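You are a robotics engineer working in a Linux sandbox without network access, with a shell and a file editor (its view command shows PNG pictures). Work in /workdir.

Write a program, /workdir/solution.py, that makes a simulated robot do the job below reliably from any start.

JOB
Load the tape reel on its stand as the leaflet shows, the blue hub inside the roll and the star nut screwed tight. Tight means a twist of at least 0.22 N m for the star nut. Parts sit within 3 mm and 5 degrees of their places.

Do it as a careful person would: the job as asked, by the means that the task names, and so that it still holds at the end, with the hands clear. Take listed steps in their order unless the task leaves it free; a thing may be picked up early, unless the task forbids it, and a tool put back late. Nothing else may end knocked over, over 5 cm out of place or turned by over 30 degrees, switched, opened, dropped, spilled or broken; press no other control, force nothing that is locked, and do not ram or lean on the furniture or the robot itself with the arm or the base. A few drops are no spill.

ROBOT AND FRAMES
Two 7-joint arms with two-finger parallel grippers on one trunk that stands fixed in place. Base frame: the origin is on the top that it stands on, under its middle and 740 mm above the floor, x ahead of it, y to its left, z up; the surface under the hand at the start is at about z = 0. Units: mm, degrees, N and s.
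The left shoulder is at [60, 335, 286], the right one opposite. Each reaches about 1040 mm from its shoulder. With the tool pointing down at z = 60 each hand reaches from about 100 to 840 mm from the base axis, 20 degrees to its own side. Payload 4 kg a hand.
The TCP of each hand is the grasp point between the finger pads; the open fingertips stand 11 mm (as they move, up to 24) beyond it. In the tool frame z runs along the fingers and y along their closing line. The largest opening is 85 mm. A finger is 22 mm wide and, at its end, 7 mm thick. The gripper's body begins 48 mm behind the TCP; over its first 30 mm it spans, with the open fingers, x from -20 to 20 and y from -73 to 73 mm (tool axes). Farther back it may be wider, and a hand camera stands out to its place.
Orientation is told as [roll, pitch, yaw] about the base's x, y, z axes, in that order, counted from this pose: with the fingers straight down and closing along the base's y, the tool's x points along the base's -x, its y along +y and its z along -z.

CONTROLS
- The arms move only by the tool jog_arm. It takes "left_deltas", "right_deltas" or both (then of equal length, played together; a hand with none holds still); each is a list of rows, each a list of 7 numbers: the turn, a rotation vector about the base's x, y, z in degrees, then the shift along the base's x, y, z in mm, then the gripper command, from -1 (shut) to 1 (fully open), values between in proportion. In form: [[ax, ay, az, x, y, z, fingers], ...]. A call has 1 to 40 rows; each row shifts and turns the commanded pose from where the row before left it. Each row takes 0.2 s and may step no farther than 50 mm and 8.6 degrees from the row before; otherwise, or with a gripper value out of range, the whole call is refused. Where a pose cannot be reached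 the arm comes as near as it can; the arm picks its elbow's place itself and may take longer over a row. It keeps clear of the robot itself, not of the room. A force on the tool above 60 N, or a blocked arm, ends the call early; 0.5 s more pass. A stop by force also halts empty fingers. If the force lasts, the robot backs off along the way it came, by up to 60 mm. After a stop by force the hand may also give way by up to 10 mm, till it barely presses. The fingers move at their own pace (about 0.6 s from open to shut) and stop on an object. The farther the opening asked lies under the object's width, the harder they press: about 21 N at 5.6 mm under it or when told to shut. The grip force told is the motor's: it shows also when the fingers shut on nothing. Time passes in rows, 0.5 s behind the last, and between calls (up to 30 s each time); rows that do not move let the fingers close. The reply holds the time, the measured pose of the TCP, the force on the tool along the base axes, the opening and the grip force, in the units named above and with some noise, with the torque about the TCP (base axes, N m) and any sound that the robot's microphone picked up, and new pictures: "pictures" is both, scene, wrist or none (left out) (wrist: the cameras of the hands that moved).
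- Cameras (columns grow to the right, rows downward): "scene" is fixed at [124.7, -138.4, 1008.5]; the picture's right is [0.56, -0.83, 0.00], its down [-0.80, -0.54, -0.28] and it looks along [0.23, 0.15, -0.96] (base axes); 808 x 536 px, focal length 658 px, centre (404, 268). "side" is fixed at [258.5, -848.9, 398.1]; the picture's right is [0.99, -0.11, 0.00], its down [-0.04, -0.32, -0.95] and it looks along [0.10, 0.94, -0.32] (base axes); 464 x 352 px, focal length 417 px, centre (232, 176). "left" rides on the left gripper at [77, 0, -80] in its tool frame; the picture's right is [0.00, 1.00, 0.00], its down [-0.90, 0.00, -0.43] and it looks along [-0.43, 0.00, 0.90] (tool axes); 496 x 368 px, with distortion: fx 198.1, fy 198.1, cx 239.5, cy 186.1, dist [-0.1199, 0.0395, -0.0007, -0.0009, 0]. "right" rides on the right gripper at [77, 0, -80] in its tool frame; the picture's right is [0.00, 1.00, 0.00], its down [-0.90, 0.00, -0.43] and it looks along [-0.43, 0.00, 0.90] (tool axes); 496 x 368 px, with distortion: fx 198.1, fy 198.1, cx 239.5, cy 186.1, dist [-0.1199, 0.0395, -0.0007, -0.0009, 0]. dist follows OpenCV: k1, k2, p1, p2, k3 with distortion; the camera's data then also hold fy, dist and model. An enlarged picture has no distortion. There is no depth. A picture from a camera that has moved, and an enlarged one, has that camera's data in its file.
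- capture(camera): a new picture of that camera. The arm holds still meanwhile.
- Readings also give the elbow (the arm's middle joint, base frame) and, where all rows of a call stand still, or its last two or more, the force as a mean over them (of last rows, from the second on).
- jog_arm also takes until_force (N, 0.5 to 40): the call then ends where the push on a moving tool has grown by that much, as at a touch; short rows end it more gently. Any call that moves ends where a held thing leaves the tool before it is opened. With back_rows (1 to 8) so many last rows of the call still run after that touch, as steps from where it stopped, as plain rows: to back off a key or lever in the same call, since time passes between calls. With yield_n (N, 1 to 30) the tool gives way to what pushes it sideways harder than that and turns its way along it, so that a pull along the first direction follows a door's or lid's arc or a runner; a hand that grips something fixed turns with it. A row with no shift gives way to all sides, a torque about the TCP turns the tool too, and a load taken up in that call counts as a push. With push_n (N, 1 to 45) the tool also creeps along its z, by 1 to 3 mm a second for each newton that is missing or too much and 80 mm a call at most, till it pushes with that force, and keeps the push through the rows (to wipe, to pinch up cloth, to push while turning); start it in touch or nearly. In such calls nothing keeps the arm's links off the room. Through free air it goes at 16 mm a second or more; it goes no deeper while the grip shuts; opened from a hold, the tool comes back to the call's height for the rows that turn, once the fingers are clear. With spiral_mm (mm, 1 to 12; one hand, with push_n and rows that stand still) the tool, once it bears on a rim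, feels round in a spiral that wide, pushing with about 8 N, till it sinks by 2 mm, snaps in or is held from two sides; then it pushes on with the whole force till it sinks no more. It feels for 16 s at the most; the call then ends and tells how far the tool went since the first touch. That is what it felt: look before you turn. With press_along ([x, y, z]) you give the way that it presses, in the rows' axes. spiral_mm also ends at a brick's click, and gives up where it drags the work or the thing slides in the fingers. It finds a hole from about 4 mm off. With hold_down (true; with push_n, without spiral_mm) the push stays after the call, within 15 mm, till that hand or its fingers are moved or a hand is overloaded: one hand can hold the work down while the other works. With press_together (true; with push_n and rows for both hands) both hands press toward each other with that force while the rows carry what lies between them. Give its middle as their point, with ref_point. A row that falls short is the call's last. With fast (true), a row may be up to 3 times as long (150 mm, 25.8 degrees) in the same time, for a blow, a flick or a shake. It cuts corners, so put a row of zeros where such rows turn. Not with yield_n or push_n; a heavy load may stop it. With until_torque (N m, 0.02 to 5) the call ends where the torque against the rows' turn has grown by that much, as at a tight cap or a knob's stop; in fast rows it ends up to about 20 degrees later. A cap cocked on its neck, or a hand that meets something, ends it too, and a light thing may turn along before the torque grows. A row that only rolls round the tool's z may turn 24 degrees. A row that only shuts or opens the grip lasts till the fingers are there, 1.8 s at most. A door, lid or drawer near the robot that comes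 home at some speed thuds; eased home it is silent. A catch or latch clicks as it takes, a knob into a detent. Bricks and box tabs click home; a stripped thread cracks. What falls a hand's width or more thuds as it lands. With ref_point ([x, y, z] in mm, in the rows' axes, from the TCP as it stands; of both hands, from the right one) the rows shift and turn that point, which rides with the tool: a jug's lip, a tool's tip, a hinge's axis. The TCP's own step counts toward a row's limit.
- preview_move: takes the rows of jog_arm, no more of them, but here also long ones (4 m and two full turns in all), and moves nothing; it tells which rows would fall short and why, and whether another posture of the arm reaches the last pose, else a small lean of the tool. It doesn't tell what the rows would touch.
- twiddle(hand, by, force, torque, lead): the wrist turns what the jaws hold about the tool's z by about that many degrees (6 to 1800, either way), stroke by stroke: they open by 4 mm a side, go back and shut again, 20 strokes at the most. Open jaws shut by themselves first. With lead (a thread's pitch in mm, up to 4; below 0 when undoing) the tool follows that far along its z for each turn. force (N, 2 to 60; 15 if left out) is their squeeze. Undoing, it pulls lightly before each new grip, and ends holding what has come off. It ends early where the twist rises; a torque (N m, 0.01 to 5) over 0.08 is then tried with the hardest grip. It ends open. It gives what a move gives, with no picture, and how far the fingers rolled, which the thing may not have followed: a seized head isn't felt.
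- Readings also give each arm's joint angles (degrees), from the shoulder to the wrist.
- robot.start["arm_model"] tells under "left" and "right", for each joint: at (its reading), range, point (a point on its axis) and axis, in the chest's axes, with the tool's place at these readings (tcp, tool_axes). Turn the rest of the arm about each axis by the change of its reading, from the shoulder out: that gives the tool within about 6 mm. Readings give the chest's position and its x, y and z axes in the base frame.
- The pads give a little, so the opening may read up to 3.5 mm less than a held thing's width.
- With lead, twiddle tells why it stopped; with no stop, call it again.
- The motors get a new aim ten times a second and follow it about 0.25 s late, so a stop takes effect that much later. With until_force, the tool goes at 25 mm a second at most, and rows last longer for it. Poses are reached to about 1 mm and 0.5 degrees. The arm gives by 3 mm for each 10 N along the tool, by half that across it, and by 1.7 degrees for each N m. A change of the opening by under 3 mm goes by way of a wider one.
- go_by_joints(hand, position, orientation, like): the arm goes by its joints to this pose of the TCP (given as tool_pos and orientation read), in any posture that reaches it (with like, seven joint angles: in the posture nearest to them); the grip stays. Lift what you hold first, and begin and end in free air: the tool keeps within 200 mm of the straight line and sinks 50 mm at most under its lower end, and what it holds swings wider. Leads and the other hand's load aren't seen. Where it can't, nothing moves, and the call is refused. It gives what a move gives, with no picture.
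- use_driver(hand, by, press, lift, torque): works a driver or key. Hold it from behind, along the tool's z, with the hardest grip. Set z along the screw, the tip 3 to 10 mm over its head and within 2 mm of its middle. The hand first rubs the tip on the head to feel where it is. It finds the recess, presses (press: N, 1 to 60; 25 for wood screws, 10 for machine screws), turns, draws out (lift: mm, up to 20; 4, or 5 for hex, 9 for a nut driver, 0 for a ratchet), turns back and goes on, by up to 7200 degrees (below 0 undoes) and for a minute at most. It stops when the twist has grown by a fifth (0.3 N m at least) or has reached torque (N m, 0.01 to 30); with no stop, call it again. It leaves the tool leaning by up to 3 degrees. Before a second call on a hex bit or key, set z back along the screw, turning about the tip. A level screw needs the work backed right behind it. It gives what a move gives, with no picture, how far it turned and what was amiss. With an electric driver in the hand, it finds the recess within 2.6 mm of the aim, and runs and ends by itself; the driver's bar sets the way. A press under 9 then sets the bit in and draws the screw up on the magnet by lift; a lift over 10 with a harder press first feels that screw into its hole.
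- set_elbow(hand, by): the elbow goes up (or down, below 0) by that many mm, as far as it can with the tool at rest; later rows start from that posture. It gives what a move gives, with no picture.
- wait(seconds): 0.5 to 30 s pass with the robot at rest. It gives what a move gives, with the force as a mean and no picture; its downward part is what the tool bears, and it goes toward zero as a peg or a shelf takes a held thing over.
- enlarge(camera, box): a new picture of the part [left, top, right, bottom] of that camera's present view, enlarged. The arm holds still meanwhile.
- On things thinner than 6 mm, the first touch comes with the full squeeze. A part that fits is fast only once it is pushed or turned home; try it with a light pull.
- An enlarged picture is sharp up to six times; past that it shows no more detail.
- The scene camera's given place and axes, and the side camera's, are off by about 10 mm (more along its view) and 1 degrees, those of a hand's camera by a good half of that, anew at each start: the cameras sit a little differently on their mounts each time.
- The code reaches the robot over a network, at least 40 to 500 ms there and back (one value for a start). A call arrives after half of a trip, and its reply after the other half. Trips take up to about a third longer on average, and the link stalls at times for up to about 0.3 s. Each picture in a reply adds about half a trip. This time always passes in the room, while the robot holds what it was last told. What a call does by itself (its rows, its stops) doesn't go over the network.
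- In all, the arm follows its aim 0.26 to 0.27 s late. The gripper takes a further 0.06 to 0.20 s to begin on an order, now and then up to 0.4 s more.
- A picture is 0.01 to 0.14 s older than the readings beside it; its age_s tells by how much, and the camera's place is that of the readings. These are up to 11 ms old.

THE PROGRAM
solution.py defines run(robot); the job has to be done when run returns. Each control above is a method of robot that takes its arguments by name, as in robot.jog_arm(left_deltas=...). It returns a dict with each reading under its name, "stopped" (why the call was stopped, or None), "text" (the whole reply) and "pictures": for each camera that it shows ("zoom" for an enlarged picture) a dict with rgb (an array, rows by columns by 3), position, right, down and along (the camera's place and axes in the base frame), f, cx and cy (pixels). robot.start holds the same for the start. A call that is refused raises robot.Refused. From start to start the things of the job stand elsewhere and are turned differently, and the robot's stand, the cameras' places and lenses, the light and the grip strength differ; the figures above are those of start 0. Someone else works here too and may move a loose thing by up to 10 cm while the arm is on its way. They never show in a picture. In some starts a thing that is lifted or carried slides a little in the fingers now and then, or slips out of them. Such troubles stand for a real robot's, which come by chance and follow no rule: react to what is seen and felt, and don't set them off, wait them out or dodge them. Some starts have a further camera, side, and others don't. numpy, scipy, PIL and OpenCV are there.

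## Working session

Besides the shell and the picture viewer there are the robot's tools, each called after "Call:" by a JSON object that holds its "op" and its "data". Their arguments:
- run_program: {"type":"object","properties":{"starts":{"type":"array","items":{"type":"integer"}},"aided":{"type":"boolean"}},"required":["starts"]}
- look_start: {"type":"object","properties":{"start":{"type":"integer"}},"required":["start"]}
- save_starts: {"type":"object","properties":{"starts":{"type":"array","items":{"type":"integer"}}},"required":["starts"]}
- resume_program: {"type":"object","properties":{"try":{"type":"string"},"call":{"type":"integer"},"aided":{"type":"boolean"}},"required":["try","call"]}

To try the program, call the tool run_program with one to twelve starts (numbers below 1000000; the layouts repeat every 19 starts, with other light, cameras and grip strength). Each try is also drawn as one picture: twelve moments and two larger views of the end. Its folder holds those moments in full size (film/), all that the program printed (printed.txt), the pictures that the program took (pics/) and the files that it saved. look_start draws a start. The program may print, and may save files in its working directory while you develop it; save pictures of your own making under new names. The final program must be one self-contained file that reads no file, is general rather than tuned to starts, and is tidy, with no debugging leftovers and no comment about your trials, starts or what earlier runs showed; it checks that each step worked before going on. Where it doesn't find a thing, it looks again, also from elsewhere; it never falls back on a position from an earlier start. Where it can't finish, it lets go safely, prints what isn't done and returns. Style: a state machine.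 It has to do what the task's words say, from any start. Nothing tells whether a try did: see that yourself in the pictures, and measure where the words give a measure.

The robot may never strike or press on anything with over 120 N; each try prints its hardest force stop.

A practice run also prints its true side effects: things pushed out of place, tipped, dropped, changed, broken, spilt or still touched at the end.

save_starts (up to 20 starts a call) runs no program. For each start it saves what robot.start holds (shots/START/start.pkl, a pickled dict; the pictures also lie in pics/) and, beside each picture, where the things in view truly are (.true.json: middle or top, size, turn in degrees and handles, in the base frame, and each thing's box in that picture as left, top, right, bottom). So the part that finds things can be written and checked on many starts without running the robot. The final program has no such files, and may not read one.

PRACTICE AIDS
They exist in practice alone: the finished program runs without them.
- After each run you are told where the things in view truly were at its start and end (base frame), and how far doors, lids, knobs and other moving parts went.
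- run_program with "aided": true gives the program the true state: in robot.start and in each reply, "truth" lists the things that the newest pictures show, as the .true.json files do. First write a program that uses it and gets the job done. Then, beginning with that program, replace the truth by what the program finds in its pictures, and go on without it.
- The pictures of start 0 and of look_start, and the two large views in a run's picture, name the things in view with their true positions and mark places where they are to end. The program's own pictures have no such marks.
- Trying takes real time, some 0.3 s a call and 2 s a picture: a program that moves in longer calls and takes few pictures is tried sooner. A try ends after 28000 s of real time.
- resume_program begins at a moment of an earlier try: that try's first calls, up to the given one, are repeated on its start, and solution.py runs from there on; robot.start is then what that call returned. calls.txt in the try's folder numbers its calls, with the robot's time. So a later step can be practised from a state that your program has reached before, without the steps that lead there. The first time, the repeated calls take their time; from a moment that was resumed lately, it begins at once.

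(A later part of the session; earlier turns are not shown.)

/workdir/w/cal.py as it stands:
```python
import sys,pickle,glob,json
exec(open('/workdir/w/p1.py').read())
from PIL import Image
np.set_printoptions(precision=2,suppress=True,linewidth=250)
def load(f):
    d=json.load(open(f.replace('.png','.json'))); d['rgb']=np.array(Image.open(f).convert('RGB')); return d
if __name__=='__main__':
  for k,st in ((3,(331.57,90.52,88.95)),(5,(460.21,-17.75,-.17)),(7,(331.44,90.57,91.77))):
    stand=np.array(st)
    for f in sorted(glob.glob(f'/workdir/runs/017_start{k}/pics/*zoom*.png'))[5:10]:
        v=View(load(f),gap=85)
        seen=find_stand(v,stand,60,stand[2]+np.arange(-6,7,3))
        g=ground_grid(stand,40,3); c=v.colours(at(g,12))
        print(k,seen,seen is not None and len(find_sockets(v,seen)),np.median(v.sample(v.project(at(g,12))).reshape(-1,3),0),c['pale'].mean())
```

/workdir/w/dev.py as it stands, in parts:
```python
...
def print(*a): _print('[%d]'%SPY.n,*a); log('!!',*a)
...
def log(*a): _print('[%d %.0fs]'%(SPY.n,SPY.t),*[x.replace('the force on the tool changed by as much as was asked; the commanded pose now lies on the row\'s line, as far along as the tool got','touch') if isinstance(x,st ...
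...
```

```bash
cd /workdir && sed -n '/FIND white/,/FIND star/p' runs/020_start15/log.txt | cut -c1-260 | head -150
```

```text
[156 281s] == FIND white flange
[156 281s] plan [13.8, 'right', 200.0, 18.0]
[163 296s] found [790.5  -64.72   0.     0.     0.    48.76] 1.0 [([790.0, -65.0, 8.0], -72.0, 0)]
[163 296s] == GRASP white flange
[163 296s] plan [10.8, 'right', 200.2, 18.0]
[167 304s] again [789.81 -64.71   0.     0.     0.    48.73] 0.98 [([790.0, -65.0, 8.0], -72.0, 0)]
[172 310s] again [790.19 -64.08   0.     0.     0.    48.82] 0.86 [([790.0, -65.0, 8.0], -72.0, 0)]
[172 310s] grip [   7.9    -0.22  -29.28    0.    -18.   -151.34] 43.9
[172 310s] == SET_DOWN white flange
[172 310s] spot [ 690. -110.]
[174 315s] stop stopped in row 7 (right hand): the held thing left the tool; the commanded pose is now the measured one [ 688.33 -110.42   40.19] [-0.2  1.  -0.4] [-0.01  0.02 -0.02] 0.1
[174 315s] !! set_down: the right arm was stopped: stopped in row 7 (right hand): the held thing left the tool; the commanded pose is now the measured one
[174 315s] == RECOVER white flange
[174 315s] LOST at [ 689.66 -109.75    9.9 ] 0.1
[179 321s] now [([727.0, -95.0, 8.0], -72.0, 0)]
[179 321s] == FIND white flange
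[179 321s] plan [0.0, 'right', 199.5, 0.0]
[181 323s] plan [2.4, 'right', 199.8, 4.0]
[184 326s] found [727.62 -94.21   0.     0.     0.    48.37] 1.0 [([727.0, -95.0, 8.0], -72.0, 0)]
[184 326s] == GRASP white flange
[184 326s] plan [2.4, 'right', 199.7, 4.0]
[188 334s] again [727.35 -94.2    0.     0.     0.    48.32] 0.94 [([727.0, -95.0, 8.0], -72.0, 0)]
[193 340s] again [726.94 -94.24   0.     0.     0.    48.32] 0.88 [([727.0, -95.0, 8.0], -72.0, 0)]
[193 340s] grip [   2.42    0.06  -27.99    0.     -4.   -151.36] 43.7
[193 340s] == CARRY white flange
[195 346s] !! carry: the white flange is no longer between the fingers
[195 346s] == RECOVER white flange
[195 346s] LOST at [605.71 -59.73  12.7 ] 0.1
[200 352s] now [([616.0, -55.0, 8.0], -74.0, 0)]
[200 352s] == FIND white flange
[200 352s] plan [0.0, 'right', 206.6, 0.0]
[203 354s] found [615.9  -53.88   0.     0.     0.    46.79] 1.0 [([616.0, -55.0, 8.0], -74.0, 0)]
[203 354s] == GRASP white flange
[203 354s] plan [0.0, 'right', 206.7, 0.0]
[207 361s] again [615.9  -54.11   0.     0.     0.    46.84] 0.94 [([616.0, -55.0, 8.0], -74.0, 0)]
[213 372s] again [615.83 -54.13   0.     0.     0.    46.67] 0.97 [([616.0, -55.0, 8.0], -74.0, 0)]
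[213 372s] grip [   0.13    0.01  -27.69    0.     -0.   -159.99] 42.9
[213 372s] == CARRY white flange
[214 377s]    sound thud
[214 377s] stop stopped in row 7 (right hand): the held thing left the tool; the commanded pose is now the measured one [615.83 -54.02 137.79] [-1.2 -0.3  0.7] [0.01 0.03 0.03] 0.0
[214 377s] !! carry: the right arm was stopped: stopped in row 7 (right hand): the held thing left the tool; the commanded pose is now the measured one
[214 377s] == RECOVER white flange
[214 377s] LOST at [615.73 -54.13 110.1 ] 0.0
[219 382s] now [([619.0, -62.0, 8.0], -78.0, 0)]
[219 382s] == FIND white flange
[219 382s] plan [0.0, 'right', 206.6, 0.0]
[222 383s] found [618.76 -61.09   0.     0.     0.    42.34] 1.0 [([619.0, -62.0, 8.0], -78.0, 0)]
[222 383s] == GRASP white flange
[222 383s] plan [0.0, 'right', 205.9, 0.0]
[226 390s] again [618.64 -61.41   0.     0.     0.    42.38] 0.94 [([619.0, -62.0, 8.0], -78.0, 0)]
[231 396s] again [618.27 -61.45   0.     0.     0.    42.32] 0.94 [([619.0, -62.0, 8.0], -78.0, 0)]
[231 396s] grip [   1.14   -0.08  -27.29    0.     -0.   -163.63] 42.4
[231 396s] == CARRY white flange
[232 399s] stop stopped in row 7 (right hand): the held thing left the tool; the commanded pose is now the measured one [620.43 -62.52 131.19] [ 1.  -0.9  0.6] [-0.01 -0.01  0.01] 0.1
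[232 399s] !! carry: the right arm was stopped: stopped in row 7 (right hand): the held thing left the tool; the commanded pose is now the measured one
[232 399s] == RECOVER white flange
[232 399s] LOST at [619.34 -62.91 103.9 ] 0.1
[237 404s] now [([618.0, -63.0, 8.0], -79.0, 0)]
[237 404s] == FIND white flange
[237 404s] plan [0.0, 'right', 205.8, 0.0]
[240 405s] found [618.4  -62.02   0.     0.     0.    41.06] 1.0 [([618.0, -63.0, 8.0], -79.0, 0)]
[240 405s] == GRASP white flange
[240 405s] plan [0.0, 'right', 205.9, 0.0]
[244 412s] again [618.33 -62.17   0.     0.     0.    41.08] 0.94 [([618.0, -63.0, 8.0], -79.0, 0)]
[249 418s] again [617.85 -62.26   0.     0.     0.    41.04] 0.95 [([618.0, -63.0, 8.0], -79.0, 0)]
[249 418s] grip [   0.32    0.01  -27.99    0.     -0.   -164.85] 42.4
[249 418s] == CARRY white flange
[251 424s] == THREAD white flange
[252 424s] hold sunk [0.   0.09 0.24 0.   0.   0.  ] 0.9 turned [ 0.17  0.09 -0.05 -0.16 -0.65 -0.04] 0.89 [([460.0, -18.0, 118.0], -79.0, 0)] [459.93 -16.72 109.9 ]
[255 428s] at entry [0.69 0.22 3.34]
[256 431s] == SEAT white flange
[258 434s] stop stopped in row 8 (right hand): touch [460.73 -16.42  90.99] [-0.3  0.  -0.2] [ 0.05 -0.04  0.01] 42.4
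[258 434s] bears at [ 0.49  0.62 63.24] [-0.3  0.  -0.2] [ 0.05 -0.04  0.01]
[262 439s] == VERIFY white flange
[264 440s] verify [ 0.49  0.73  0.    0.    0.   41.14] 0.98 [([460.0, -17.0, 71.0], -79.0, 0)]
[264 440s] == FIND thrust collar
[264 440s] plan [3.3, 'left', 139.9, 0.0]
[271 455s] found [408.37 129.87   0.     0.     0.     0.  ] 0.95 [([408.0, 129.0, 6.0], 166.0, 0)]
[271 455s] == GRASP thrust collar
[271 455s] plan [0.3, 'left', 139.8, 0.0]
[275 461s] again [408.15 129.81   0.     0.     0.     0.  ] 0.99 [([408.0, 129.0, 6.0], 166.0, 0)]
[280 467s] again [407.8  129.89   0.     0.     0.     0.  ] 1.0 [([408.0, 129.0, 6.0], 166.0, 0)]
[280 467s] grip [   0.83    0.11  -24.34    0.     -0.   -139.75] 44.1
[280 467s] == CARRY thrust collar
[283 470s] stop stopped in row 3 (left hand): the held thing left the tool; the commanded pose is now the measured one [425.94  82.    53.44] [ 0.7 -1.8  1.7] [0.11 0.08 0.04] 0.1
[283 470s] !! carry: the left arm was stopped: stopped in row 3 (left hand): the held thing left the tool; the commanded pose is now the measured one
[283 470s] == RECOVER thrust collar
[283 470s] LOST at [425.43  82.29  29.09] 0.1
[288 476s] now [([424.0, 81.0, 6.0], 154.0, 0)]
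[288 476s] == FIND thrust collar
[288 476s] plan [4.3, 'right', 278.7, 0.0]
[296 493s] found [424.39  82.11   0.     0.     0.     0.  ] 0.99 [([424.0, 81.0, 6.0], 154.0, 0)]
[296 493s] == GRASP thrust collar
[296 493s] plan [1.4, 'right', 278.7, 0.0]
[297 496s] elbow [ 325.8 -190.5  578.7]
[298 498s]    -> [ 259.7 -141.8  607.3]
[301 502s] again [424.35  81.5    0.     0.     0.     0.  ] 1.0 [([424.0, 81.0, 6.0], 154.0, 0)]
[306 507s] again [424.14  81.34   0.     0.     0.     0.  ] 0.97 [([424.0, 81.0, 6.0], 154.0, 0)]
[306 507s] grip [  -0.27   -0.24  -23.99    0.     -0.   -278.72] 43.7
[306 507s] == CARRY thrust collar
[308 512s] == THREAD thrust collar
[309 512s] hold sunk [0.   0.24 0.12 0.   0.   0.  ] 0.96 turned [-1.03  0.16  1.22  0.43  1.3   0.  ] 0.95 [([460.0, -18.0, 115.0], 154.0, 1)] [459.99 -17.06 109.1 ]
[311 514s] at entry [-0.21  0.7   3.72]
[312 517s] stop stopped in row 9 (right hand): touch [460.13 -17.42 123.09] [-1.1 -0.7  0.1] [0.   0.01 0.02] 43.7
[312 517s] mouth [ 0.06 -0.   -1.28]
[313 524s] circled None [ 0.68 -0.46 -3.88] [-2.3 -0.4 -0.7]
[314 525s] == SEAT thrust collar
[315 526s] stop stopped in row 4 (right hand): touch [460.63 -18.22 111.99] [-1.6  0.9 -0.3] [-0.03  0.05  0.  ] 43.7
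[315 526s] bears at [ 0.44 -0.61 88.12] [-1.6  0.9 -0.3] [-0.03  0.05  0.  ]
[316 526s] hold sunk [ 0.   -0.04 -0.18  0.    0.    0.  ] 0.88 turned [-0.95 -0.14  0.92  0.13  1.04  0.  ] 0.92 [([461.0, -18.0, 94.0], 154.0, 1)] [460.52 -17.83  88.12]
[318 530s] stop stopped in row 10 (right hand): touch [460.33 -17.52 103.19] [-0.9  0.6  0.3] [-0.02 -0.02  0.02] 43.7
[318 530s] bears at [ 0.22 -0.11 79.15] [-0.9  0.6  0.3] [-0.02 -0.02  0.02]
[322 535s] == VERIFY thrust collar
[324 536s] verify [ 0.3 -0.7  0.   0.   0.   0. ] 0.91 [([460.0, -18.0, 85.0], 154.0, 0)]
[324 536s] == FIND star nut
```

View /workdir/runs/020_start17/film.png

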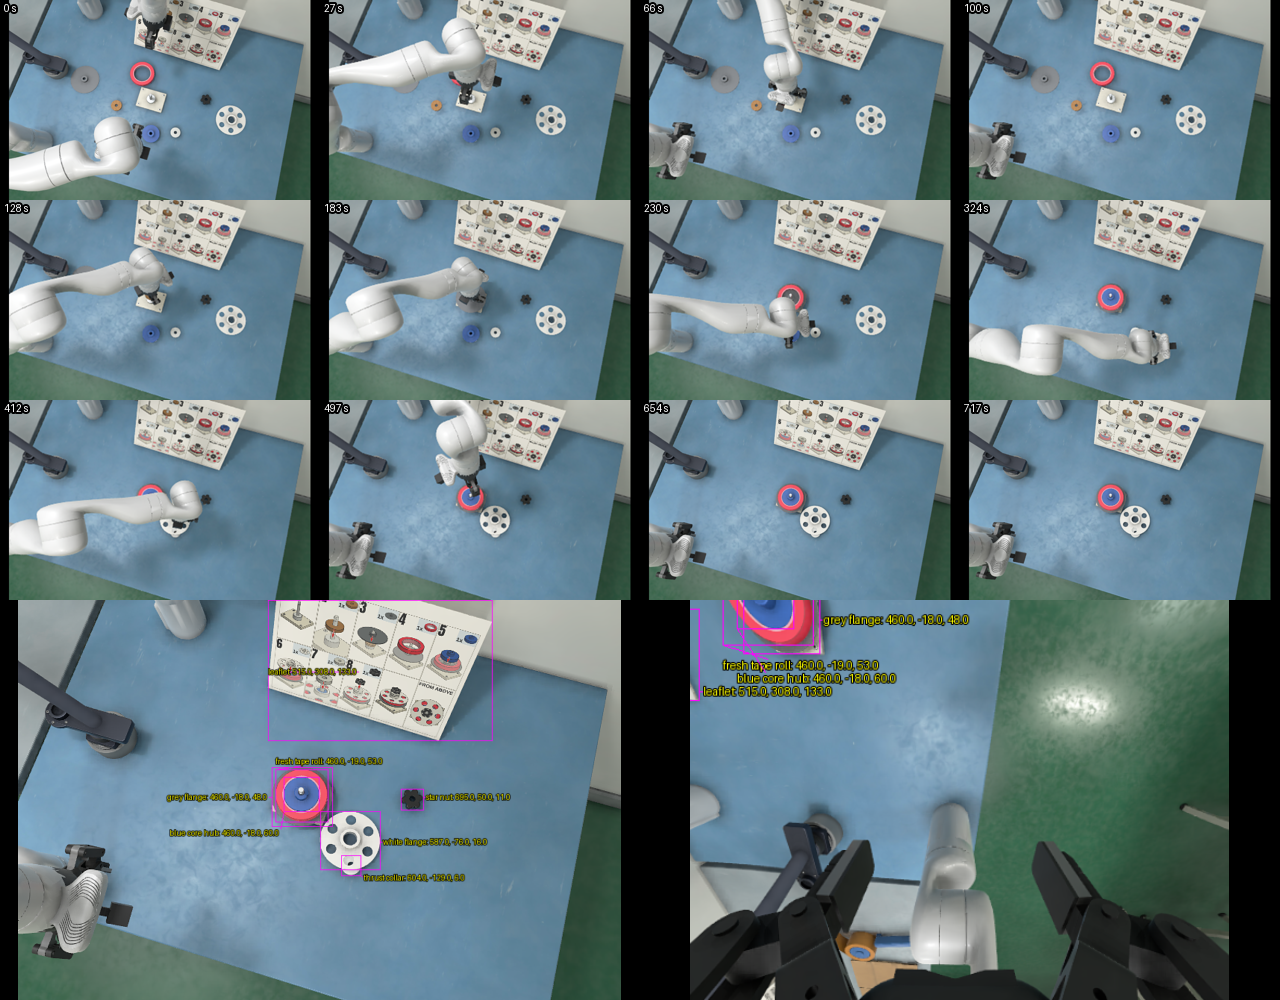

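```bash
cd /workdir && for d in runs/020*; do echo "--- $d"; grep -E "\] grip |LOST|\] now |== (CARRY|SET_DOWN)|hold sunk|sound" $d/log.txt | awk '/hold sunk/{print substr($0,1,70); next}{print substr($0,1,130)}' | grep -B3 -A1 LOST; done
```

```text
--- runs/020_start10
--- runs/020_start11
--- runs/020_start15
[145 264s] hold sunk [ 0.   -0.09  0.02  0.    0.    0.  ] 0.98 turned
[172 310s] grip [   7.9    -0.22  -29.28    0.    -18.   -151.34] 43.9
[172 310s] == SET_DOWN white flange
[174 315s] LOST at [ 689.66 -109.75    9.9 ] 0.1
[179 321s] now [([727.0, -95.0, 8.0], -72.0, 0)]
[193 340s] grip [   2.42    0.06  -27.99    0.     -4.   -151.36] 43.7
[193 340s] == CARRY white flange
[195 346s] LOST at [605.71 -59.73  12.7 ] 0.1
[200 352s] now [([616.0, -55.0, 8.0], -74.0, 0)]
[213 372s] grip [   0.13    0.01  -27.69    0.     -0.   -159.99] 42.9
[213 372s] == CARRY white flange
[214 377s]    sound thud
[214 377s] LOST at [615.73 -54.13 110.1 ] 0.0
[219 382s] now [([619.0, -62.0, 8.0], -78.0, 0)]
[231 396s] grip [   1.14   -0.08  -27.29    0.     -0.   -163.63] 42.4
[231 396s] == CARRY white flange
[232 399s] LOST at [619.34 -62.91 103.9 ] 0.1
[237 404s] now [([618.0, -63.0, 8.0], -79.0, 0)]
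--
[252 424s] hold sunk [0.   0.09 0.24 0.   0.   0.  ] 0.9 turned [ 0.17
[280 467s] grip [   0.83    0.11  -24.34    0.     -0.   -139.75] 44.1
[280 467s] == CARRY thrust collar
[283 470s] LOST at [425.43  82.29  29.09] 0.1
[288 476s] now [([424.0, 81.0, 6.0], 154.0, 0)]
--- runs/020_start16
[328 585s] hold sunk [ 0.   -0.53 -0.99  0.    0.    0.  ] 0.85 turned
[355 631s] grip [   2.03   -0.07  -28.13    0.     -6.   -147.79] 43.7
[355 631s] == CARRY white flange
[357 634s] LOST at [657.81 110.78  12.7 ] 0.0
[362 640s] now [([668.0, 91.0, 8.0], -96.0, 0)]
--
[380 663s] hold sunk [ 0.   -0.21  0.04  0.    0.    0.  ] 0.91 turned
[407 697s] grip [  -0.05    0.45  -25.19    0.     -0.   -125.96] 43.2
[407 697s] == CARRY thrust collar
[408 699s] LOST at [ 508.03 -101.5   110.  ] 0.0
[413 704s] now [([508.0, -101.0, 6.0], 168.0, 0)]
--- runs/020_start17
[147 248s] hold sunk [0.   0.12 0.24 0.   0.   0.  ] 0.91 turned [-0.1
[173 285s] grip [  11.43    0.43  -27.96    0.    -28.   -160.35] 43.2
[173 285s] == SET_DOWN white flange
[175 289s] LOST at [ 716.36 -148.71    8.2 ] 0.2
[180 295s] now [([781.0, -74.0, 8.0], -15.0, 0)]
--
[195 317s] == SET_DOWN white flange
[215 350s] grip [   0.15    0.25  -27.33    0.     -0.   -150.12] 44.0
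[215 350s] == CARRY white flange
[217 355s] LOST at [588.24 -99.52  23.4 ] 0.0
[222 361s] now [([587.0, -76.0, 16.0], -18.0, 7)]
--- runs/020_start19
--- runs/020_start20
[190 419s] hold sunk [ 0.    0.22 -4.47  0.    0.    0.  ] 0.6 turned 
[216 469s] grip [   1.02    0.24  -23.98    0.     -0.   -238.65] 44.2
[216 469s] == CARRY thrust collar
[219 475s] LOST at [377.87  89.13 111.3 ] 0.1
[224 482s] now [([382.0, 90.0, 6.0], 36.0, 0)]
--- runs/020_start21
[132 293s] hold sunk [ 0.   -0.08  0.7   0.    0.    0.  ] 0.99 turned
[155 336s] grip [  -0.12    0.15  -46.9     0.     -0.   -160.36] 29.3
[155 336s] == CARRY blue hub
[157 342s] LOST at [566.4   40.35  10.1 ] 0.0
[162 350s] now [([605.0, 55.0, 17.0], 116.0, 0)]
--- runs/020_start3
[51 114s] hold sunk [ 0.   -0.08 -0.09  0.    0.    0.  ] 0.94 turned 
[73 146s] grip [  -6.72   -0.44  -30.93    0.     16.   -172.79] 29.1
[73 146s] == SET_DOWN grey flange
[75 150s] LOST at [348.92 380.72   9.2 ] 0.0
[80 156s] now [([325.0, 362.0, 8.0], -81.0, 0)]
--- runs/020_start5
[120 263s] hold sunk [ 0.    0.16 -0.4   0.    0.    0.  ] 0.82 turned
[149 313s] grip [  -0.95   -0.33  -46.92    0.     -0.   -194.86] 29.1
[149 313s] == CARRY blue hub
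[151 316s] LOST at [ 502.59 -132.42   11.41] 0.0
[156 322s] now [([509.0, -160.0, 17.0], 28.0, 0)]
--- runs/020_start7
--- runs/020_start9
[73 141s] hold sunk [ 0.   -0.12  0.01  0.    0.    0.  ] 0.94 turned 
[98 184s] grip [  -1.96    0.1   -29.39    0.      4.   -212.16] 30.2
[98 184s] == CARRY grey flange
[100 187s] LOST at [277.26 299.7   28.7 ] 0.0
[105 192s] now [([274.0, 390.0, 8.0], -61.0, 0)]
```

```bash
cd /workdir && python - <<'E'
import glob,re
for d in sorted(glob.glob('runs/020*')):
    part=None; out=[]
    for l in open(d+'/log.txt'):
        m=re.search(r'== (\w+) (.*)',l)
        if m: part=m.group(2).split()[0]
        if '] grip ' in l: out.append('\n   %s gap %s:'%(part,l.split()[-1]))
        if 'LOST' in l: out.append('LOST')
        m=re.search(r'hold sunk \[(.*?)\] (\S+)',l)
        if m:
            z=float(m.group(1).split()[2]); out.append('%.1f'%z)
    print(d,' '.join(out).replace('\n','|'))
E
grep -E "calibrated|!!" runs/020_start16/log.txt | head -30
```

```text
runs/020_start10 |   cork gap 47.1: -0.1 |   grey gap 28.9: -0.2 |   tape gap 53.0: 0.3 |   blue gap 29.7: 0.5 |   white gap 43.4: 0.2 |   thrust gap 43.5: -0.8 |   star gap 42.4: -0.3
runs/020_start11 |   cork gap 47.2: |   cork gap 48.1: -0.5 |   grey gap 29.9: 1.0 |   tape gap 52.7: 0.0 |   blue gap 29.4: 0.4 |   white gap 43.7: 0.3 |   thrust gap 44.0: -0.3 -0.8 |   star gap 44.1: 0.7
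runs/020_start15 |   cork gap 47.4: 0.3 |   grey gap 29.1: 0.3 |   tape gap 53.2: 1.4 |   blue gap 29.7: 0.0 |   white gap 43.9: LOST |   white gap 43.7: LOST |   white gap 42.9: LOST |   white gap 42.4: LOST |   white gap 42.4: 0.2 |   thrust gap 44.1: LOST |   thrust gap 43.7: 0.1 -0.2 |   star gap 43.4: 0.5
runs/020_start16 |   cork gap 47.4: 0.5 0.1 |   grey gap 29.3: 0.3 -1.3 -2.9 -0.3 -2.4 |   tape gap 53.2: -2.7 |   blue gap 29.9: -1.0 |   white gap 43.7: LOST |   white gap 42.3: 0.0 |   thrust gap 43.2: LOST |   thrust gap 42.8: 0.3 |   star gap 43.6: -1.4
runs/020_start17 |   cork gap 48.0: -0.4 |   grey gap 29.7: 0.0 |   tape gap 52.3: 0.1 |   blue gap 29.8: 0.2 |   white gap 43.2: LOST |   white gap 43.8: |   white gap 44.0: LOST
runs/020_start19 |   cork gap 46.9: -0.3 |   grey gap 29.5: 0.4 |   tape gap 53.4: 0.2 |   blue gap 29.0: 0.3 |   white gap 43.9: -0.1 |   thrust gap 42.9: 0.3 |   star gap 43.6: 0.2
runs/020_start20 |   cork gap 47.6: 0.2 |   grey gap 28.7: 0.6 |   tape gap 53.2: 0.2 |   blue gap 28.9: |   blue gap 29.2: 0.5 |   white gap 43.0: -4.5 |   thrust gap 44.2: LOST |   thrust gap 43.7: 0.6 |   star gap 43.5: 5.9
runs/020_start21 |   cork gap 48.0: 0.3 |   grey gap 29.3: 0.5 |   tape gap 53.0: 0.7 |   blue gap 29.3: LOST |   blue gap 29.5: 0.3 |   white gap 42.6: |   white gap 42.5: 0.6 |   thrust gap 43.5: 0.8 |   star gap 43.6: 0.1
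runs/020_start3 |   cork gap 47.6: -0.1 |   grey gap 29.1: LOST |   grey gap 29.8: 0.5 |   tape gap 52.3: 0.0 |   blue gap 29.6: -0.2 |   white gap 43.6: 0.6 |   thrust gap 44.0: 0.6 |   star gap 43.9: 0.0
runs/020_start5 |   cork gap 47.0: -0.1 |   grey gap 29.6: 0.6 |   tape gap 53.2: -0.4 |   blue gap 29.1: LOST |   blue gap 29.4: -0.0 |   white gap 43.4: 0.0 |   thrust gap 42.6: -2.3 |   star gap 43.8: 0.3
runs/020_start7 |   cork gap 46.3: -0.5 0.1 |   grey gap 29.2: -4.8 -0.5 |   tape gap 52.9: -0.7 |   blue gap 29.5: 0.2 |   white gap 44.1: 0.2 |   thrust gap 43.8: 0.1 |   star gap 42.7: -2.6
runs/020_start9 |   cork gap 47.2: |   cork gap 47.8: 0.0 |   grey gap 30.2: LOST |   grey gap 28.8: 0.8 |   tape gap 52.8: 0.3 |   blue gap 29.4: 0.4 |   white gap 43.8: 0.6 |   thrust gap 43.7: |   thrust gap 42.6: 0.7 |   star gap 43.8: 3.8
[19 46s] calibrated right [ -3.69   4.81 -15.21  -0.22   0.38  -2.07] [460.3  -18.12   2.02] 1.56 [ 0.56  0.18 -0.94] [0.22 0.4  0.29]
[19 46s] !! survey: the right camera doesn't make out the stand's screws
[38 80s] calibrated right [  0.28   4.42 -14.9   -0.28  -0.87   0.07] [460.71 -18.47  -0.43] 0.79 [ 0.56 -0.08 -0.88] [0.15 0.48 0.04]
[38 80s] !! survey: the right camera doesn't make out the stand's screws
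[57 114s] calibrated right [  0.48   4.92 -14.88  -0.39  -0.83   0.05] [460.04 -17.39  -0.38] 1.55 [ 0.41  0.11 -1.  ] [0.21 0.41 0.16]
[57 114s] !! survey: the right camera doesn't make out the stand's screws
[76 147s] calibrated right [  0.74   3.91 -15.    -0.44  -1.05   0.48] [460.79 -18.22  -0.9 ] 0.43 [ 0.57  0.04 -1.  ] [0.19 0.42 0.14]
[76 147s] !! survey: the right camera doesn't make out the stand's screws
[95 181s] calibrated right [  0.18   4.24 -15.23  -0.39  -0.85   0.09] [460.66 -18.12  -0.41] 1.58 [ 0.44  0.11 -1.14] [0.25 0.41 0.12]
[95 181s] !! survey: the right camera doesn't make out the stand's screws
[114 214s] calibrated right [  0.61   4.02 -15.09  -0.46  -1.05   0.67] [460.65 -18.17  -1.08] 1.53 [ 0.51  0.04 -0.76] [0.25 0.53 0.04]
[114 214s] !! survey: the right camera doesn't make out the stand's screws
[133 248s] calibrated right [  0.13   4.41 -15.    -0.35  -0.83   0.03] [460.69 -18.27  -0.34] 0.97 [ 0.48 -0.07 -1.03] [0.13 0.29 0.11]
[133 248s] !! survey: the right camera doesn't make out the stand's screws
[152 281s] calibrated right [  0.16   4.4  -15.09  -0.35  -0.9    0.26] [460.68 -18.27  -0.64] 1.92 [ 0.54 -0.05 -1.23] [0.13 0.44 0.15]
[152 281s] !! survey: the right camera doesn't make out the stand's screws
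[171 315s] calibrated right [  0.2    4.05 -14.91  -0.37  -0.87   0.12] [460.67 -18.26  -0.49] 1.06 [ 0.65  0.18 -0.84] [0.18 0.54 0.12]
[171 315s] !! survey: the right camera doesn't make out the stand's screws
[190 349s] calibrated right [ -1.49   4.41 -15.45  -0.31  -0.37  -0.53] [460.52 -18.27   0.3 ] 0.21 [ 0.47 -0.03 -1.09] [0.32 0.4  0.19]
[206 381s] calibrated left [-2.43  1.7   9.96 -0.12 -0.28  0.15] [460.68 -18.27   0.08] 0.11 [ 0.77 -0.19  0.49] [0.09 0.09 0.12]
[357 634s] !! carry: the left arm was stopped: stopped in row 8 (left hand): the held thing left the tool; the commanded pose is now the measured one
[408 699s] !! carry: the left arm was stopped: stopped in row 7 (left hand): the held thing left the tool; the commanded pose is now the measured one
[523 1015s] !! The reel is loaded and the star nut is tight.
```

```bash
cd /workdir && cat w/cal2.py w/show.py; grep -B12 -A12 "fell short of" runs/020_start9/log.txt | cut -c1-420; ls runs/020_start16/pics | head -30
```

```text
exec(open('/workdir/w/cal.py').read().split("if __name__")[0])
import re
for d in sorted(glob.glob('/workdir/runs/01[67]_*')):
    m=re.search(r'calibrated right \[.*?\] \[(.*?)\]',open(d+'/printed.txt').read()); st=np.array(m.group(1).split(),float)
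    fs=sorted(glob.glob(d+'/pics/*zoom*.png'))
    for part in (fs[:5],fs[5:10]):
        stand=st.copy(); S=[]; q=[]
        for f in part:
            v=View(load(f),gap=85)
            seen=find_stand(v,stand,60,stand[2]+np.arange(-6,7,3)); stand=stand if S else seen
            S.append((v,find_sockets(v,seen))); q.append(seen[3])
        mount,fit,mis=calibrate(S,stand)
        print(d[-8:],np.array(q),[len(s) for v,s in S],mount,fit,round(mis,2))
import sys,pickle
exec(open('/workdir/w/p1.py').read())
from PIL import Image
PN={p.name:p for p in ORDER}
def tile(q,size=(496,368)):
    p=PN[q['part']]; v=View(q['pic'],q['mount'],q['gap'])
    v.posts=q.get('posts',())
    if q['hand']: v=v.from_hand()
    im=cv2.resize(q['pic']['rgb'],None,fx=2,fy=2,interpolation=cv2.INTER_CUBIC)
    L,_=outline(p,q['pose'],v.position); P=placed(L,q['pose'])
    for x,s in zip(v.project(P),v.shows(P)): cv2.circle(im,tuple(int(round(a*16)) for a in (x+.5)*2-.5),28,(255,255,0) if s else (255,0,255),-1,cv2.LINE_AA,4)
    im=cv2.resize(im,size,interpolation=cv2.INTER_AREA)
    cv2.putText(im,'%s %d %s'%(q['tag'],q['n'],q['part']),(4,16),0,.55,(255,255,255),2); return im
def montage(ims,fn='/workdir/w/t.png',cols=4):
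    ims=ims+[np.zeros_like(ims[0])]*(-len(ims)%cols)
    Image.fromarray(np.vstack([np.hstack(ims[j:j+cols]) for j in range(0,len(ims),cols)])).save(fn)
if __name__=='__main__':
    K=pickle.load(open(f'/workdir/runs/{sys.argv[1]}/kept.pkl','rb'))
    sel=sys.argv[2:]
    K=[q for q in K if q['tag']!='calib' and (not sel or any(s==q['tag'] or s==str(q['n']) or s in q['part'] for s in sel))]
    montage([tile(q) for q in K[:20]])
left_elbow: [-44.6, 296.2, 692.1]
right_tool_pos: [333.3, 31.5, 33.0]
right_orientation: [-0.2, -0.2, -140.4]
right_contact_force: [16.7, -37.9, 3.8]
right_ft_torque: [1.49, 0.54, 0.23]
right_finger_gap: 43.7
right_grip_force: 27.9
right_joint angles: [45.7, 41.9, -10.3, 104.3, 11.6, 35.0, -23.3]
right_elbow: [259.9, -136.6, 603.6]
right joints allow a turn about the tool's z of: [210.0, -250.0]
chest position: [0.0, 0.1, 285.7]
chest axes: [[1.0, 0.0, 0.0], [0.0, 1.0, 0.0], [0.0, 0.0, 1.0]]
[238 393s] !! carry: the right arm fell short of [328.  42.  34.]
[238 393s] == RECOVER thrust collar
[238 393s] == SET_DOWN thrust collar
[238 393s] spot [360.  30.]
[240 394s] short [360.13  29.75  33.93] time_s: 394.5
left_tool_pos: [255.1, 403.9, 389.7]
left_orientation: [0.0, 0.1, -160.0]
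left_contact_force: [-1.0, 0.1, -0.5]
left_ft_torque: [0.02, -0.02, 0.02]
left_finger_gap: 85.4
left_grip_force: 0.0
left_joint angles: [-19.6, -14.7, 1.1, 103.5, 0.2, 91.0, 0.6]
left_elbow: [-44.6, 296.2, 692.1]
000_left.json
000_left.png
000_right.json
000_right.png
000_scene.json
000_scene.png
000_side.json
000_side.png
007_scene.json
007_scene.png
008_left.json
008_left.png
009_right.json
009_right.png
013_zoom.json
013_zoom.png
016_zoom.json
016_zoom.png
018_zoom.json
018_zoom.png
021_zoom.json
021_zoom.png
023_zoom.json
023_zoom.png
031_scene.json
031_scene.png
032_left.json
032_left.png
033_right.json
033_right.png
```

```bash
cd /workdir && sed -n '/FIND thrust/,/FIND star/p' runs/020_start9/log.txt | grep -vE "^left_|^chest|joints allow|right_(grip|joint|elbow|orient)" | cut -c1-330; sed -n '/^236\|^235\|^237\|^234/p' runs/020_start9/calls.txt | cut -c1-900; head -3 runs/020_start9/calls.txt | cut -c1-300; cat w/cal.py | head -30
```

```text
[222 373s] == FIND thrust collar
[222 373s] plan [0.0, 'right', 220.7, 0.0]
[225 377s] found [377.57 -62.64   0.     0.     0.     0.  ] 1.0 [([377.0, -62.0, 6.0], -134.0, 0)]
[225 377s] == GRASP thrust collar
[225 377s] plan [0.0, 'right', 220.4, 0.0]
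[229 383s] again [377.55 -62.69   0.     0.     0.     0.  ] 0.99 [([377.0, -62.0, 6.0], -134.0, 0)]
[234 388s] again [377.51 -62.2    0.     0.     0.     0.  ] 0.98 [([377.0, -62.0, 6.0], -134.0, 0)]
[234 388s] grip [  -0.06   -0.28  -23.93    0.     -0.   -220.41] 43.7
[234 388s] == CARRY thrust collar
[236 391s] short [328.07  42.43  33.93] time_s: 391.3
right_tool_pos: [333.4, 31.5, 32.8]
right_contact_force: [7.6, -20.3, 1.2]
right_ft_torque: [0.75, 0.27, 0.13]
right_finger_gap: 43.7
[238 393s] short [328.07  42.43  33.93] time_s: 393.0
right_tool_pos: [333.3, 31.5, 33.0]
right_contact_force: [16.7, -37.9, 3.8]
right_ft_torque: [1.49, 0.54, 0.23]
right_finger_gap: 43.7
[238 393s] !! carry: the right arm fell short of [328.  42.  34.]
[238 393s] == RECOVER thrust collar
[238 393s] == SET_DOWN thrust collar
[238 393s] spot [360.  30.]
[240 394s] short [360.13  29.75  33.93] time_s: 394.5
right_tool_pos: [355.9, 46.2, 34.9]
right_contact_force: [10.2, -11.5, -0.5]
right_ft_torque: [0.36, 0.3, -0.11]
right_finger_gap: 43.7
[244 399s] stop stopped in row 7 (right hand): touch [355.64  33.39  24.43] [ 0.3 -0.3  0.9] [ 0.    0.   -0.02] 43.7
[244 399s] set down at 0.4979511095276905
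[248 405s] == FIND thrust collar
[248 405s] plan [1.0, 'right', 265.4, 0.0]
[251 407s] found [355.4   33.49   0.     0.     0.     0.  ] 0.98 [([355.0, 34.0, 6.0], -134.0, 0)]
[251 407s] == GRASP thrust collar
[251 407s] plan [1.6, 'right', 271.1, 0.0]
[252 410s] elbow [ 258.9 -204.8  635.2]
[253 411s]    -> [ 236.7 -186.9  641.5]
[256 414s] again [355.48  33.42   0.     0.     0.     0.  ] 1.0 [([355.0, 34.0, 6.0], -134.0, 0)]
[261 420s] again [356.05  33.49   0.     0.     0.     0.  ] 1.0 [([356.0, 34.0, 6.0], -134.0, 0)]
[261 420s] grip [   0.28    0.33  -24.42    0.     -0.   -271.13] 42.6
[261 420s] == CARRY thrust collar
[265 426s] == THREAD thrust collar
[266 426s] hold sunk [ 0.   -0.19  0.68  0.    0.    0.  ] 0.97 turned [-0.38 -0.18  1.08  0.16  0.77  0.  ] 0.97 [([281.0, 141.0, 115.0], -134.0, 0)] [281.72 140.15 109.4 ]
[270 430s] at entry [ 0.22 -0.57  3.58]
[271 432s] stop stopped in row 9 (right hand): touch [282.34 139.19 122.93] [ 0.2  1.5 -1.3] [ 0.04 -0.01  0.  ] 42.6
[271 432s] mouth [ 0.16 -0.47 -1.32]
[272 439s] circled None [ 0.51 -0.57 -3.82] [-1.3  2.   0.4]
[273 440s] == SEAT thrust collar
[275 444s] stop stopped in row 10 (right hand): touch [282.54 139.39 103.73] [-0.3  1.7  1.1] [0.04 0.04 0.01] 42.6
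[275 444s] bears at [ 0.44 -0.4  79.98] [-0.3  1.7  1.1] [0.04 0.04 0.01]
[279 448s] == VERIFY thrust collar
[281 449s] verify [-0.06 -0.6   0.    0.    0.    0.  ] 0.97 [([282.0, 140.0, 85.0], -134.0, 0)]
[281 449s] == FIND star nut
234 388.4 s enlarge
235 389.4 s jog_arm
236 391.3 s jog_arm
237 392.2 s set_elbow
1 2.4 s jog_arm
2 11.2 s go_by_joints
3 12.3 s jog_arm
import sys,pickle,glob,json
exec(open('/workdir/w/p1.py').read())
from PIL import Image
np.set_printoptions(precision=2,suppress=True,linewidth=250)
def load(f):
    d=json.load(open(f.replace('.png','.json'))); d['rgb']=np.array(Image.open(f).convert('RGB')); return d
if __name__=='__main__':
  for k,st in ((3,(331.57,90.52,88.95)),(5,(460.21,-17.75,-.17)),(7,(331.44,90.57,91.77))):
    stand=np.array(st)
    for f in sorted(glob.glob(f'/workdir/runs/017_start{k}/pics/*zoom*.png'))[5:10]:
        v=View(load(f),gap=85)
        seen=find_stand(v,stand,60,stand[2]+np.arange(-6,7,3))
        g=ground_grid(stand,40,3); c=v.colours(at(g,12))
        print(k,seen,seen is not None and len(find_sockets(v,seen)),np.median(v.sample(v.project(at(g,12))).reshape(-1,3),0),c['pale'].mean())
```

```bash
cd /workdir && sed -n '/GRASP star/,$p' runs/020_start20/log.txt | cut -c1-220 | head -24; echo; sed -n '/GRASP star/,$p' runs/020_start9/log.txt | cut -c1-220 | head -22; sed -n '/GRASP white/,/FIND thrust/p' runs/020_start20/log.txt | cut -c1-220;  sed -n '/GRASP grey/,/FIND tape/p' runs/020_start16/log.txt | cut -c1-220; python w/show.py 020_start20 hold
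```

```text
[260 550s] == GRASP star nut
[260 550s] plan [0.3, 'right', 236.4, 0.0]
[264 559s] again [361.98 -36.29   0.     0.     0.    56.53] 0.98 [([362.0, -36.0, 11.0], -64.0, 0)]
[269 568s] again [362.69 -36.77   0.     0.     0.    -3.9 ] 1.0 [([363.0, -36.0, 11.0], -64.0, 1)]
[269 568s] grip [  -0.24    0.07  -30.18    0.     -0.   -240.26] 43.5
[269 568s] == CARRY star nut
[273 579s] == THREAD star nut
[274 579s] hold sunk [0.   0.23 5.86 0.   0.   0.  ] 0.93 turned [ 1.09 -0.02  4.99 -0.5  -1.72  0.51] 0.92 [([332.0, 190.0, 125.0], 2.0, 0)] [330.64 190.   108.8 ]
[276 583s] at entry [0.07 0.3  4.26]
[277 586s] stop stopped in row 7 (right hand): touch [331.6  189.47 123.98] [ 0.3 -0.1 -0.5] [-0.07 -0.05  0.  ] 43.3
[277 586s] engage [ 0.21  0.26 99.66] [ 0.3 -0.1 -0.5] [-0.07 -0.05  0.  ]
[278 590s] turned None [-0.23 -0.11 99.06] [-0.2 -1.3  3.7] [-0.04  0.01  0.01] -120.1 [([332.0, 190.0, 110.0], -117.0, 0)]
[279 593s] stop stopped in row 12 (right hand): touch [330.9  189.77 123.38] [-0.3 -0.9 -1.4] [-0.03  0.02 -0.05] 43.3
[279 593s] pulled [-0.23 -0.11 99.06] [-0.3 -0.9 -1.4] [-0.03  0.02 -0.05] [([332.0, 190.0, 110.0], -117.0, 0)]
[283 600s] == VERIFY star nut
[286 602s] on spindle [ 0.09 -0.05  7.75  0.    0.    3.31] 0.92 [([332.0, 190.0, 110.0], -117.0, 0)]
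[286 602s] == SCREW star nut
[290 621s] twiddle None [330.4  189.77 121.48] -120 63.8 120.0 2 [([332.0, 190.0, 109.0], 123.0, 0)]
[292 635s] twiddle None [331.3  189.77 121.78] -120 63.7 120.0 2 [([332.0, 190.0, 108.0], 3.0, 0)]
[294 649s] twiddle None [331.1  189.77 121.78] -120 63.7 120.0 2 [([332.0, 190.0, 108.0], -117.0, 0)]
[295 654s] elbow [269.  -91.3 561. ]
[296 656s]    -> [255.8 -84.5 566. ]
[297 664s] twiddle None [330.8  189.27 120.88] -120 63.7 120.0 2 [([332.0, 190.0, 107.0], 123.0, 0)]
[299 678s] twiddle None [331.2  189.67 122.38] -120 63.8 120.0 2 [([332.0, 190.0, 107.0], 3.0, 0)]

[284 452s] == GRASP star nut
[284 452s] plan [0.8, 'right', 266.0, 0.0]
[288 458s] again [285.89 -13.3    0.     0.     0.    26.13] 0.98 [([285.0, -12.0, 11.0], 147.0, 0)]
[293 464s] again [285.91 -12.96   0.     0.     0.    26.19] 1.0 [([285.0, -12.0, 11.0], 147.0, 1)]
[293 464s] grip [  -0.83    0.26  -29.53    0.     -0.   -239.8 ] 43.8
[293 464s] == CARRY star nut
[297 471s] == THREAD star nut
[298 471s] hold sunk [ 0.   -0.07  3.77  0.    0.    0.  ] 0.93 turned [ 1.69 -0.34  2.41 -0.42 -2.15 -1.39] 0.94 [([281.0, 138.0, 123.0], -175.0, 0)] [281.53 138.24 109.3 ]
[300 473s] at entry [ 0.16 -0.32  3.77]
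[301 475s] stop stopped in row 7 (right hand): touch [282.54 139.09 125.63] [-0.7 -0.2 -0.5] [-0.01 -0.01  0.  ] 43.8
[301 475s] engage [ 0.06  0.48 99.87] [-0.7 -0.2 -0.5] [-0.01 -0.01  0.  ]
[302 479s] turned None [ 0.33 -0.11 99.37] [-1.4 -0.8  3.6] [-0.05  0.01  0.04] -120.09999999999997 [([282.0, 140.0, 110.0], 65.0, 0)]
[303 482s] stop stopped in row 12 (right hand): touch [281.74 139.49 125.13] [-2.3 -1.2 -2.5] [-0.06  0.    0.02] 43.8
[303 482s] pulled [ 0.33 -0.11 99.37] [-2.3 -1.2 -2.5] [-0.06  0.    0.02] [([282.0, 140.0, 110.0], 65.0, 0)]
[307 487s] == VERIFY star nut
[310 489s] on spindle [0.23 0.   8.32 0.   0.   3.49] 0.92 [([282.0, 140.0, 110.0], 65.0, 0)]
[310 489s] == SCREW star nut
[316 506s] twiddle None [282.34 139.39 121.43] -120 63.8 120.0 2 [([282.0, 140.0, 109.0], -55.0, 0)]
[317 511s] elbow [ 244.8 -121.6  597.8]
[318 512s]    -> [ 231.5 -119.   604.7]
[319 520s] twiddle None [281.94 139.69 120.83] -120 63.4 120.0 2 [([282.0, 140.0, 108.0], -176.0, 0)]
[320 525s] elbow [ 244.6 -120.8  603.4]
[174 381s] == GRASP white flange
[174 381s] plan [6.0, 'right', 245.2, -10.0]
[175 386s] elbow [ 178.  -285.9  686.5]
[176 388s]    -> [ 159.1 -278.8  694.3]
[179 392s] again [ 154.03 -130.03    0.      0.      0.     17.85] 0.98 [([155.0, -130.0, 8.0], -103.0, 0)]
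[185 404s] again [ 154.17 -130.15    0.      0.      0.     17.94] 0.93 [([155.0, -130.0, 8.0], -102.0, 0)]
[185 404s] grip [  -3.71   -0.23  -28.97    0.     10.   -227.23] 43.0
[185 404s] == CARRY white flange
[189 419s] == THREAD white flange
[190 419s] hold sunk [ 0.    0.22 -4.47  0.    0.    0.  ] 0.6 turned [-0.94  0.24 -3.27 -0.09  0.63  2.1 ] 0.86 [([333.0, 191.0, 115.0], -101.0, 1)] [331.38 190.33 110.11]
[194 430s] at entry [-0.1   0.41  3.84]
[195 433s] == SEAT white flange
[197 437s] stop stopped in row 9 (right hand): touch [332.2  191.47  95.68] [0.1 0.7 0.5] [-0.06  0.02 -0.01] 42.5
[197 437s] bears at [ 0.16  0.66 63.13] [0.1 0.7 0.5] [-0.06  0.02 -0.01]
[201 444s] == VERIFY white flange
[202 445s] elbow [ 261.6 -104.4  576.9]
[203 447s]    -> [210.  -79.3 590.7]
[204 447s] verify [ 0.43  0.58  0.    0.    0.   20.45] 0.97 [([332.0, 190.0, 71.0], -100.0, 0)]
[204 447s] == FIND thrust collar
[249 476s] == GRASP grey flange
[249 476s] plan [0.0, 'right', 211.9, 0.0]
[253 483s] again [ 310.49 -177.37    0.      0.      0.      0.  ] 0.98 [([310.0, -177.0, 8.0], -15.0, 0)]
[258 488s] again [ 310.29 -177.38    0.      0.      0.      0.  ] 0.87 [([310.0, -177.0, 8.0], -15.0, 0)]
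[258 488s] grip [   0.93    0.25  -28.91    0.     -0.   -211.86] 29.3
[258 488s] == CARRY grey flange
[262 495s] == THREAD grey flange
[263 495s] hold sunk [ 0.   -0.42  0.33  0.    0.    0.  ] 0.72 turned [-0.87 -0.46  2.49  0.03 -5.04  0.  ] 0.87 [([461.0, -18.0, 117.0], -15.0, 0)] [460.78 -18.45 109.2 ]
[264 496s] at entry [-0.06 -0.61  4.48]
[265 500s] == SEAT grey flange
[266 501s] stop stopped in row 3 (right hand): touch [459.27 -18.73 116.21] [ 0.6  1.  -1.7] [0.01 0.03 0.  ] 29.3
[266 501s] bears at [ 0.56  0.87 89.88] [ 0.6  1.  -1.7] [0.01 0.03 0.  ]
[269 512s] stop stopped in row 7 (right hand): touch [459.67 -18.73  69.91] [0.4 0.8 1.3] [-0.02  0.03 -0.01] 29.3
[269 512s] bears at [ 0.96  0.87 43.58] [0.4 0.8 1.3] [-0.02  0.03 -0.01]
[270 512s] hold sunk [ 0.    0.2  -1.33  0.    0.    0.  ] 0.47 turned [ -4.54  -0.58   4.9    2.08 -23.97   0.  ] 0.74 [([460.0, -18.0, 49.0], -15.0, 3)] [461.48 -17.4   43.58]
[272 515s] stop stopped in row 3 (right hand): touch [457.87 -19.63  69.21] [-0.2  0.5  0. ] [ 0.02 -0.01  0.  ] 29.3
[272 515s] bears at [ 4.04  3.77 48.9 ] [-0.2  0.5  0. ] [ 0.02 -0.01  0.  ]
[273 515s] hold sunk [ 0.    0.01 -2.86  0.    0.    0.  ] 0.55 turned [ 1.53  0.01 -4.43  0.18 -2.36  0.  ] 0.8 [([460.0, -18.0, 48.0], -14.0, 1)] [464.56 -14.5   48.9 ]
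[275 518s] stop stopped in row 6 (right hand): touch [456.37 -20.23  69.11] [-0.9 -0.8  1. ] [-0.04  0.1   0.  ] 29.3
[275 518s] bears at [ 3.73  3.86 44.89] [-0.9 -0.8  1. ] [-0.04  0.1   0.  ]
[276 518s] hold sunk [ 0.    0.41 -0.31  0.    0.    0.  ] 0.65 turned [ 0.55  0.62 -0.97 -1.24 -0.01  0.  ] 0.72 [([460.0, -18.0, 49.0], -14.0, 2)] [464.25 -14.42  44.89]
[278 524s] stop stopped in row 8 (right hand): touch [454.37 -21.93  68.01] [0.7 0.1 0.1] [0.01 0.04 0.  ] 28.9
[278 524s] bears at [ 4.5   3.38 44.87] [0.7 0.1 0.1] [0.01 0.04 0.  ]
[279 524s] hold sunk [ 0.    0.64 -2.35  0.    0.    0.  ] 0.53 turned [-0.49  0.07 -4.69 -1.4  -8.47  0.  ] 0.78 [([460.0, -18.0, 49.0], -14.0, 2)] [465.02 -14.89  44.87]
[283 530s] == VERIFY grey flange
[285 532s] verify [0.43 0.37 0.   0.   0.   0.  ] 0.97 [([460.0, -18.0, 48.0], -13.0, 0)]
[285 532s] == FIND tape roll
```

View /workdir/w/t.png

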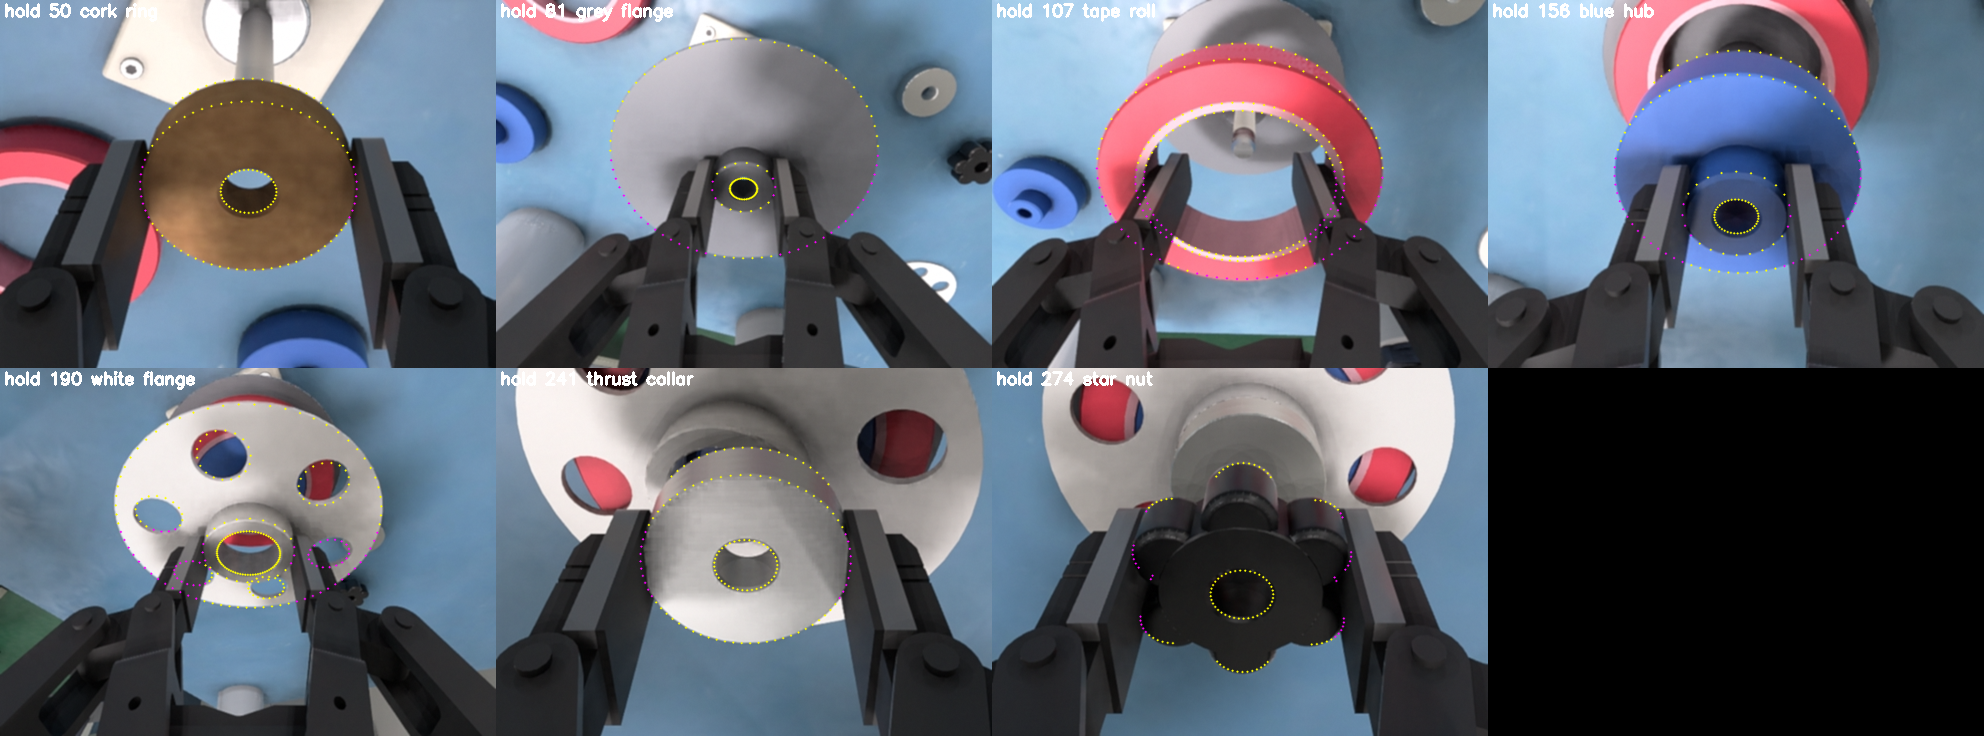

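```bash
cd /workdir && python w/show.py 020_start16 grey
```

```text
(no output)
```

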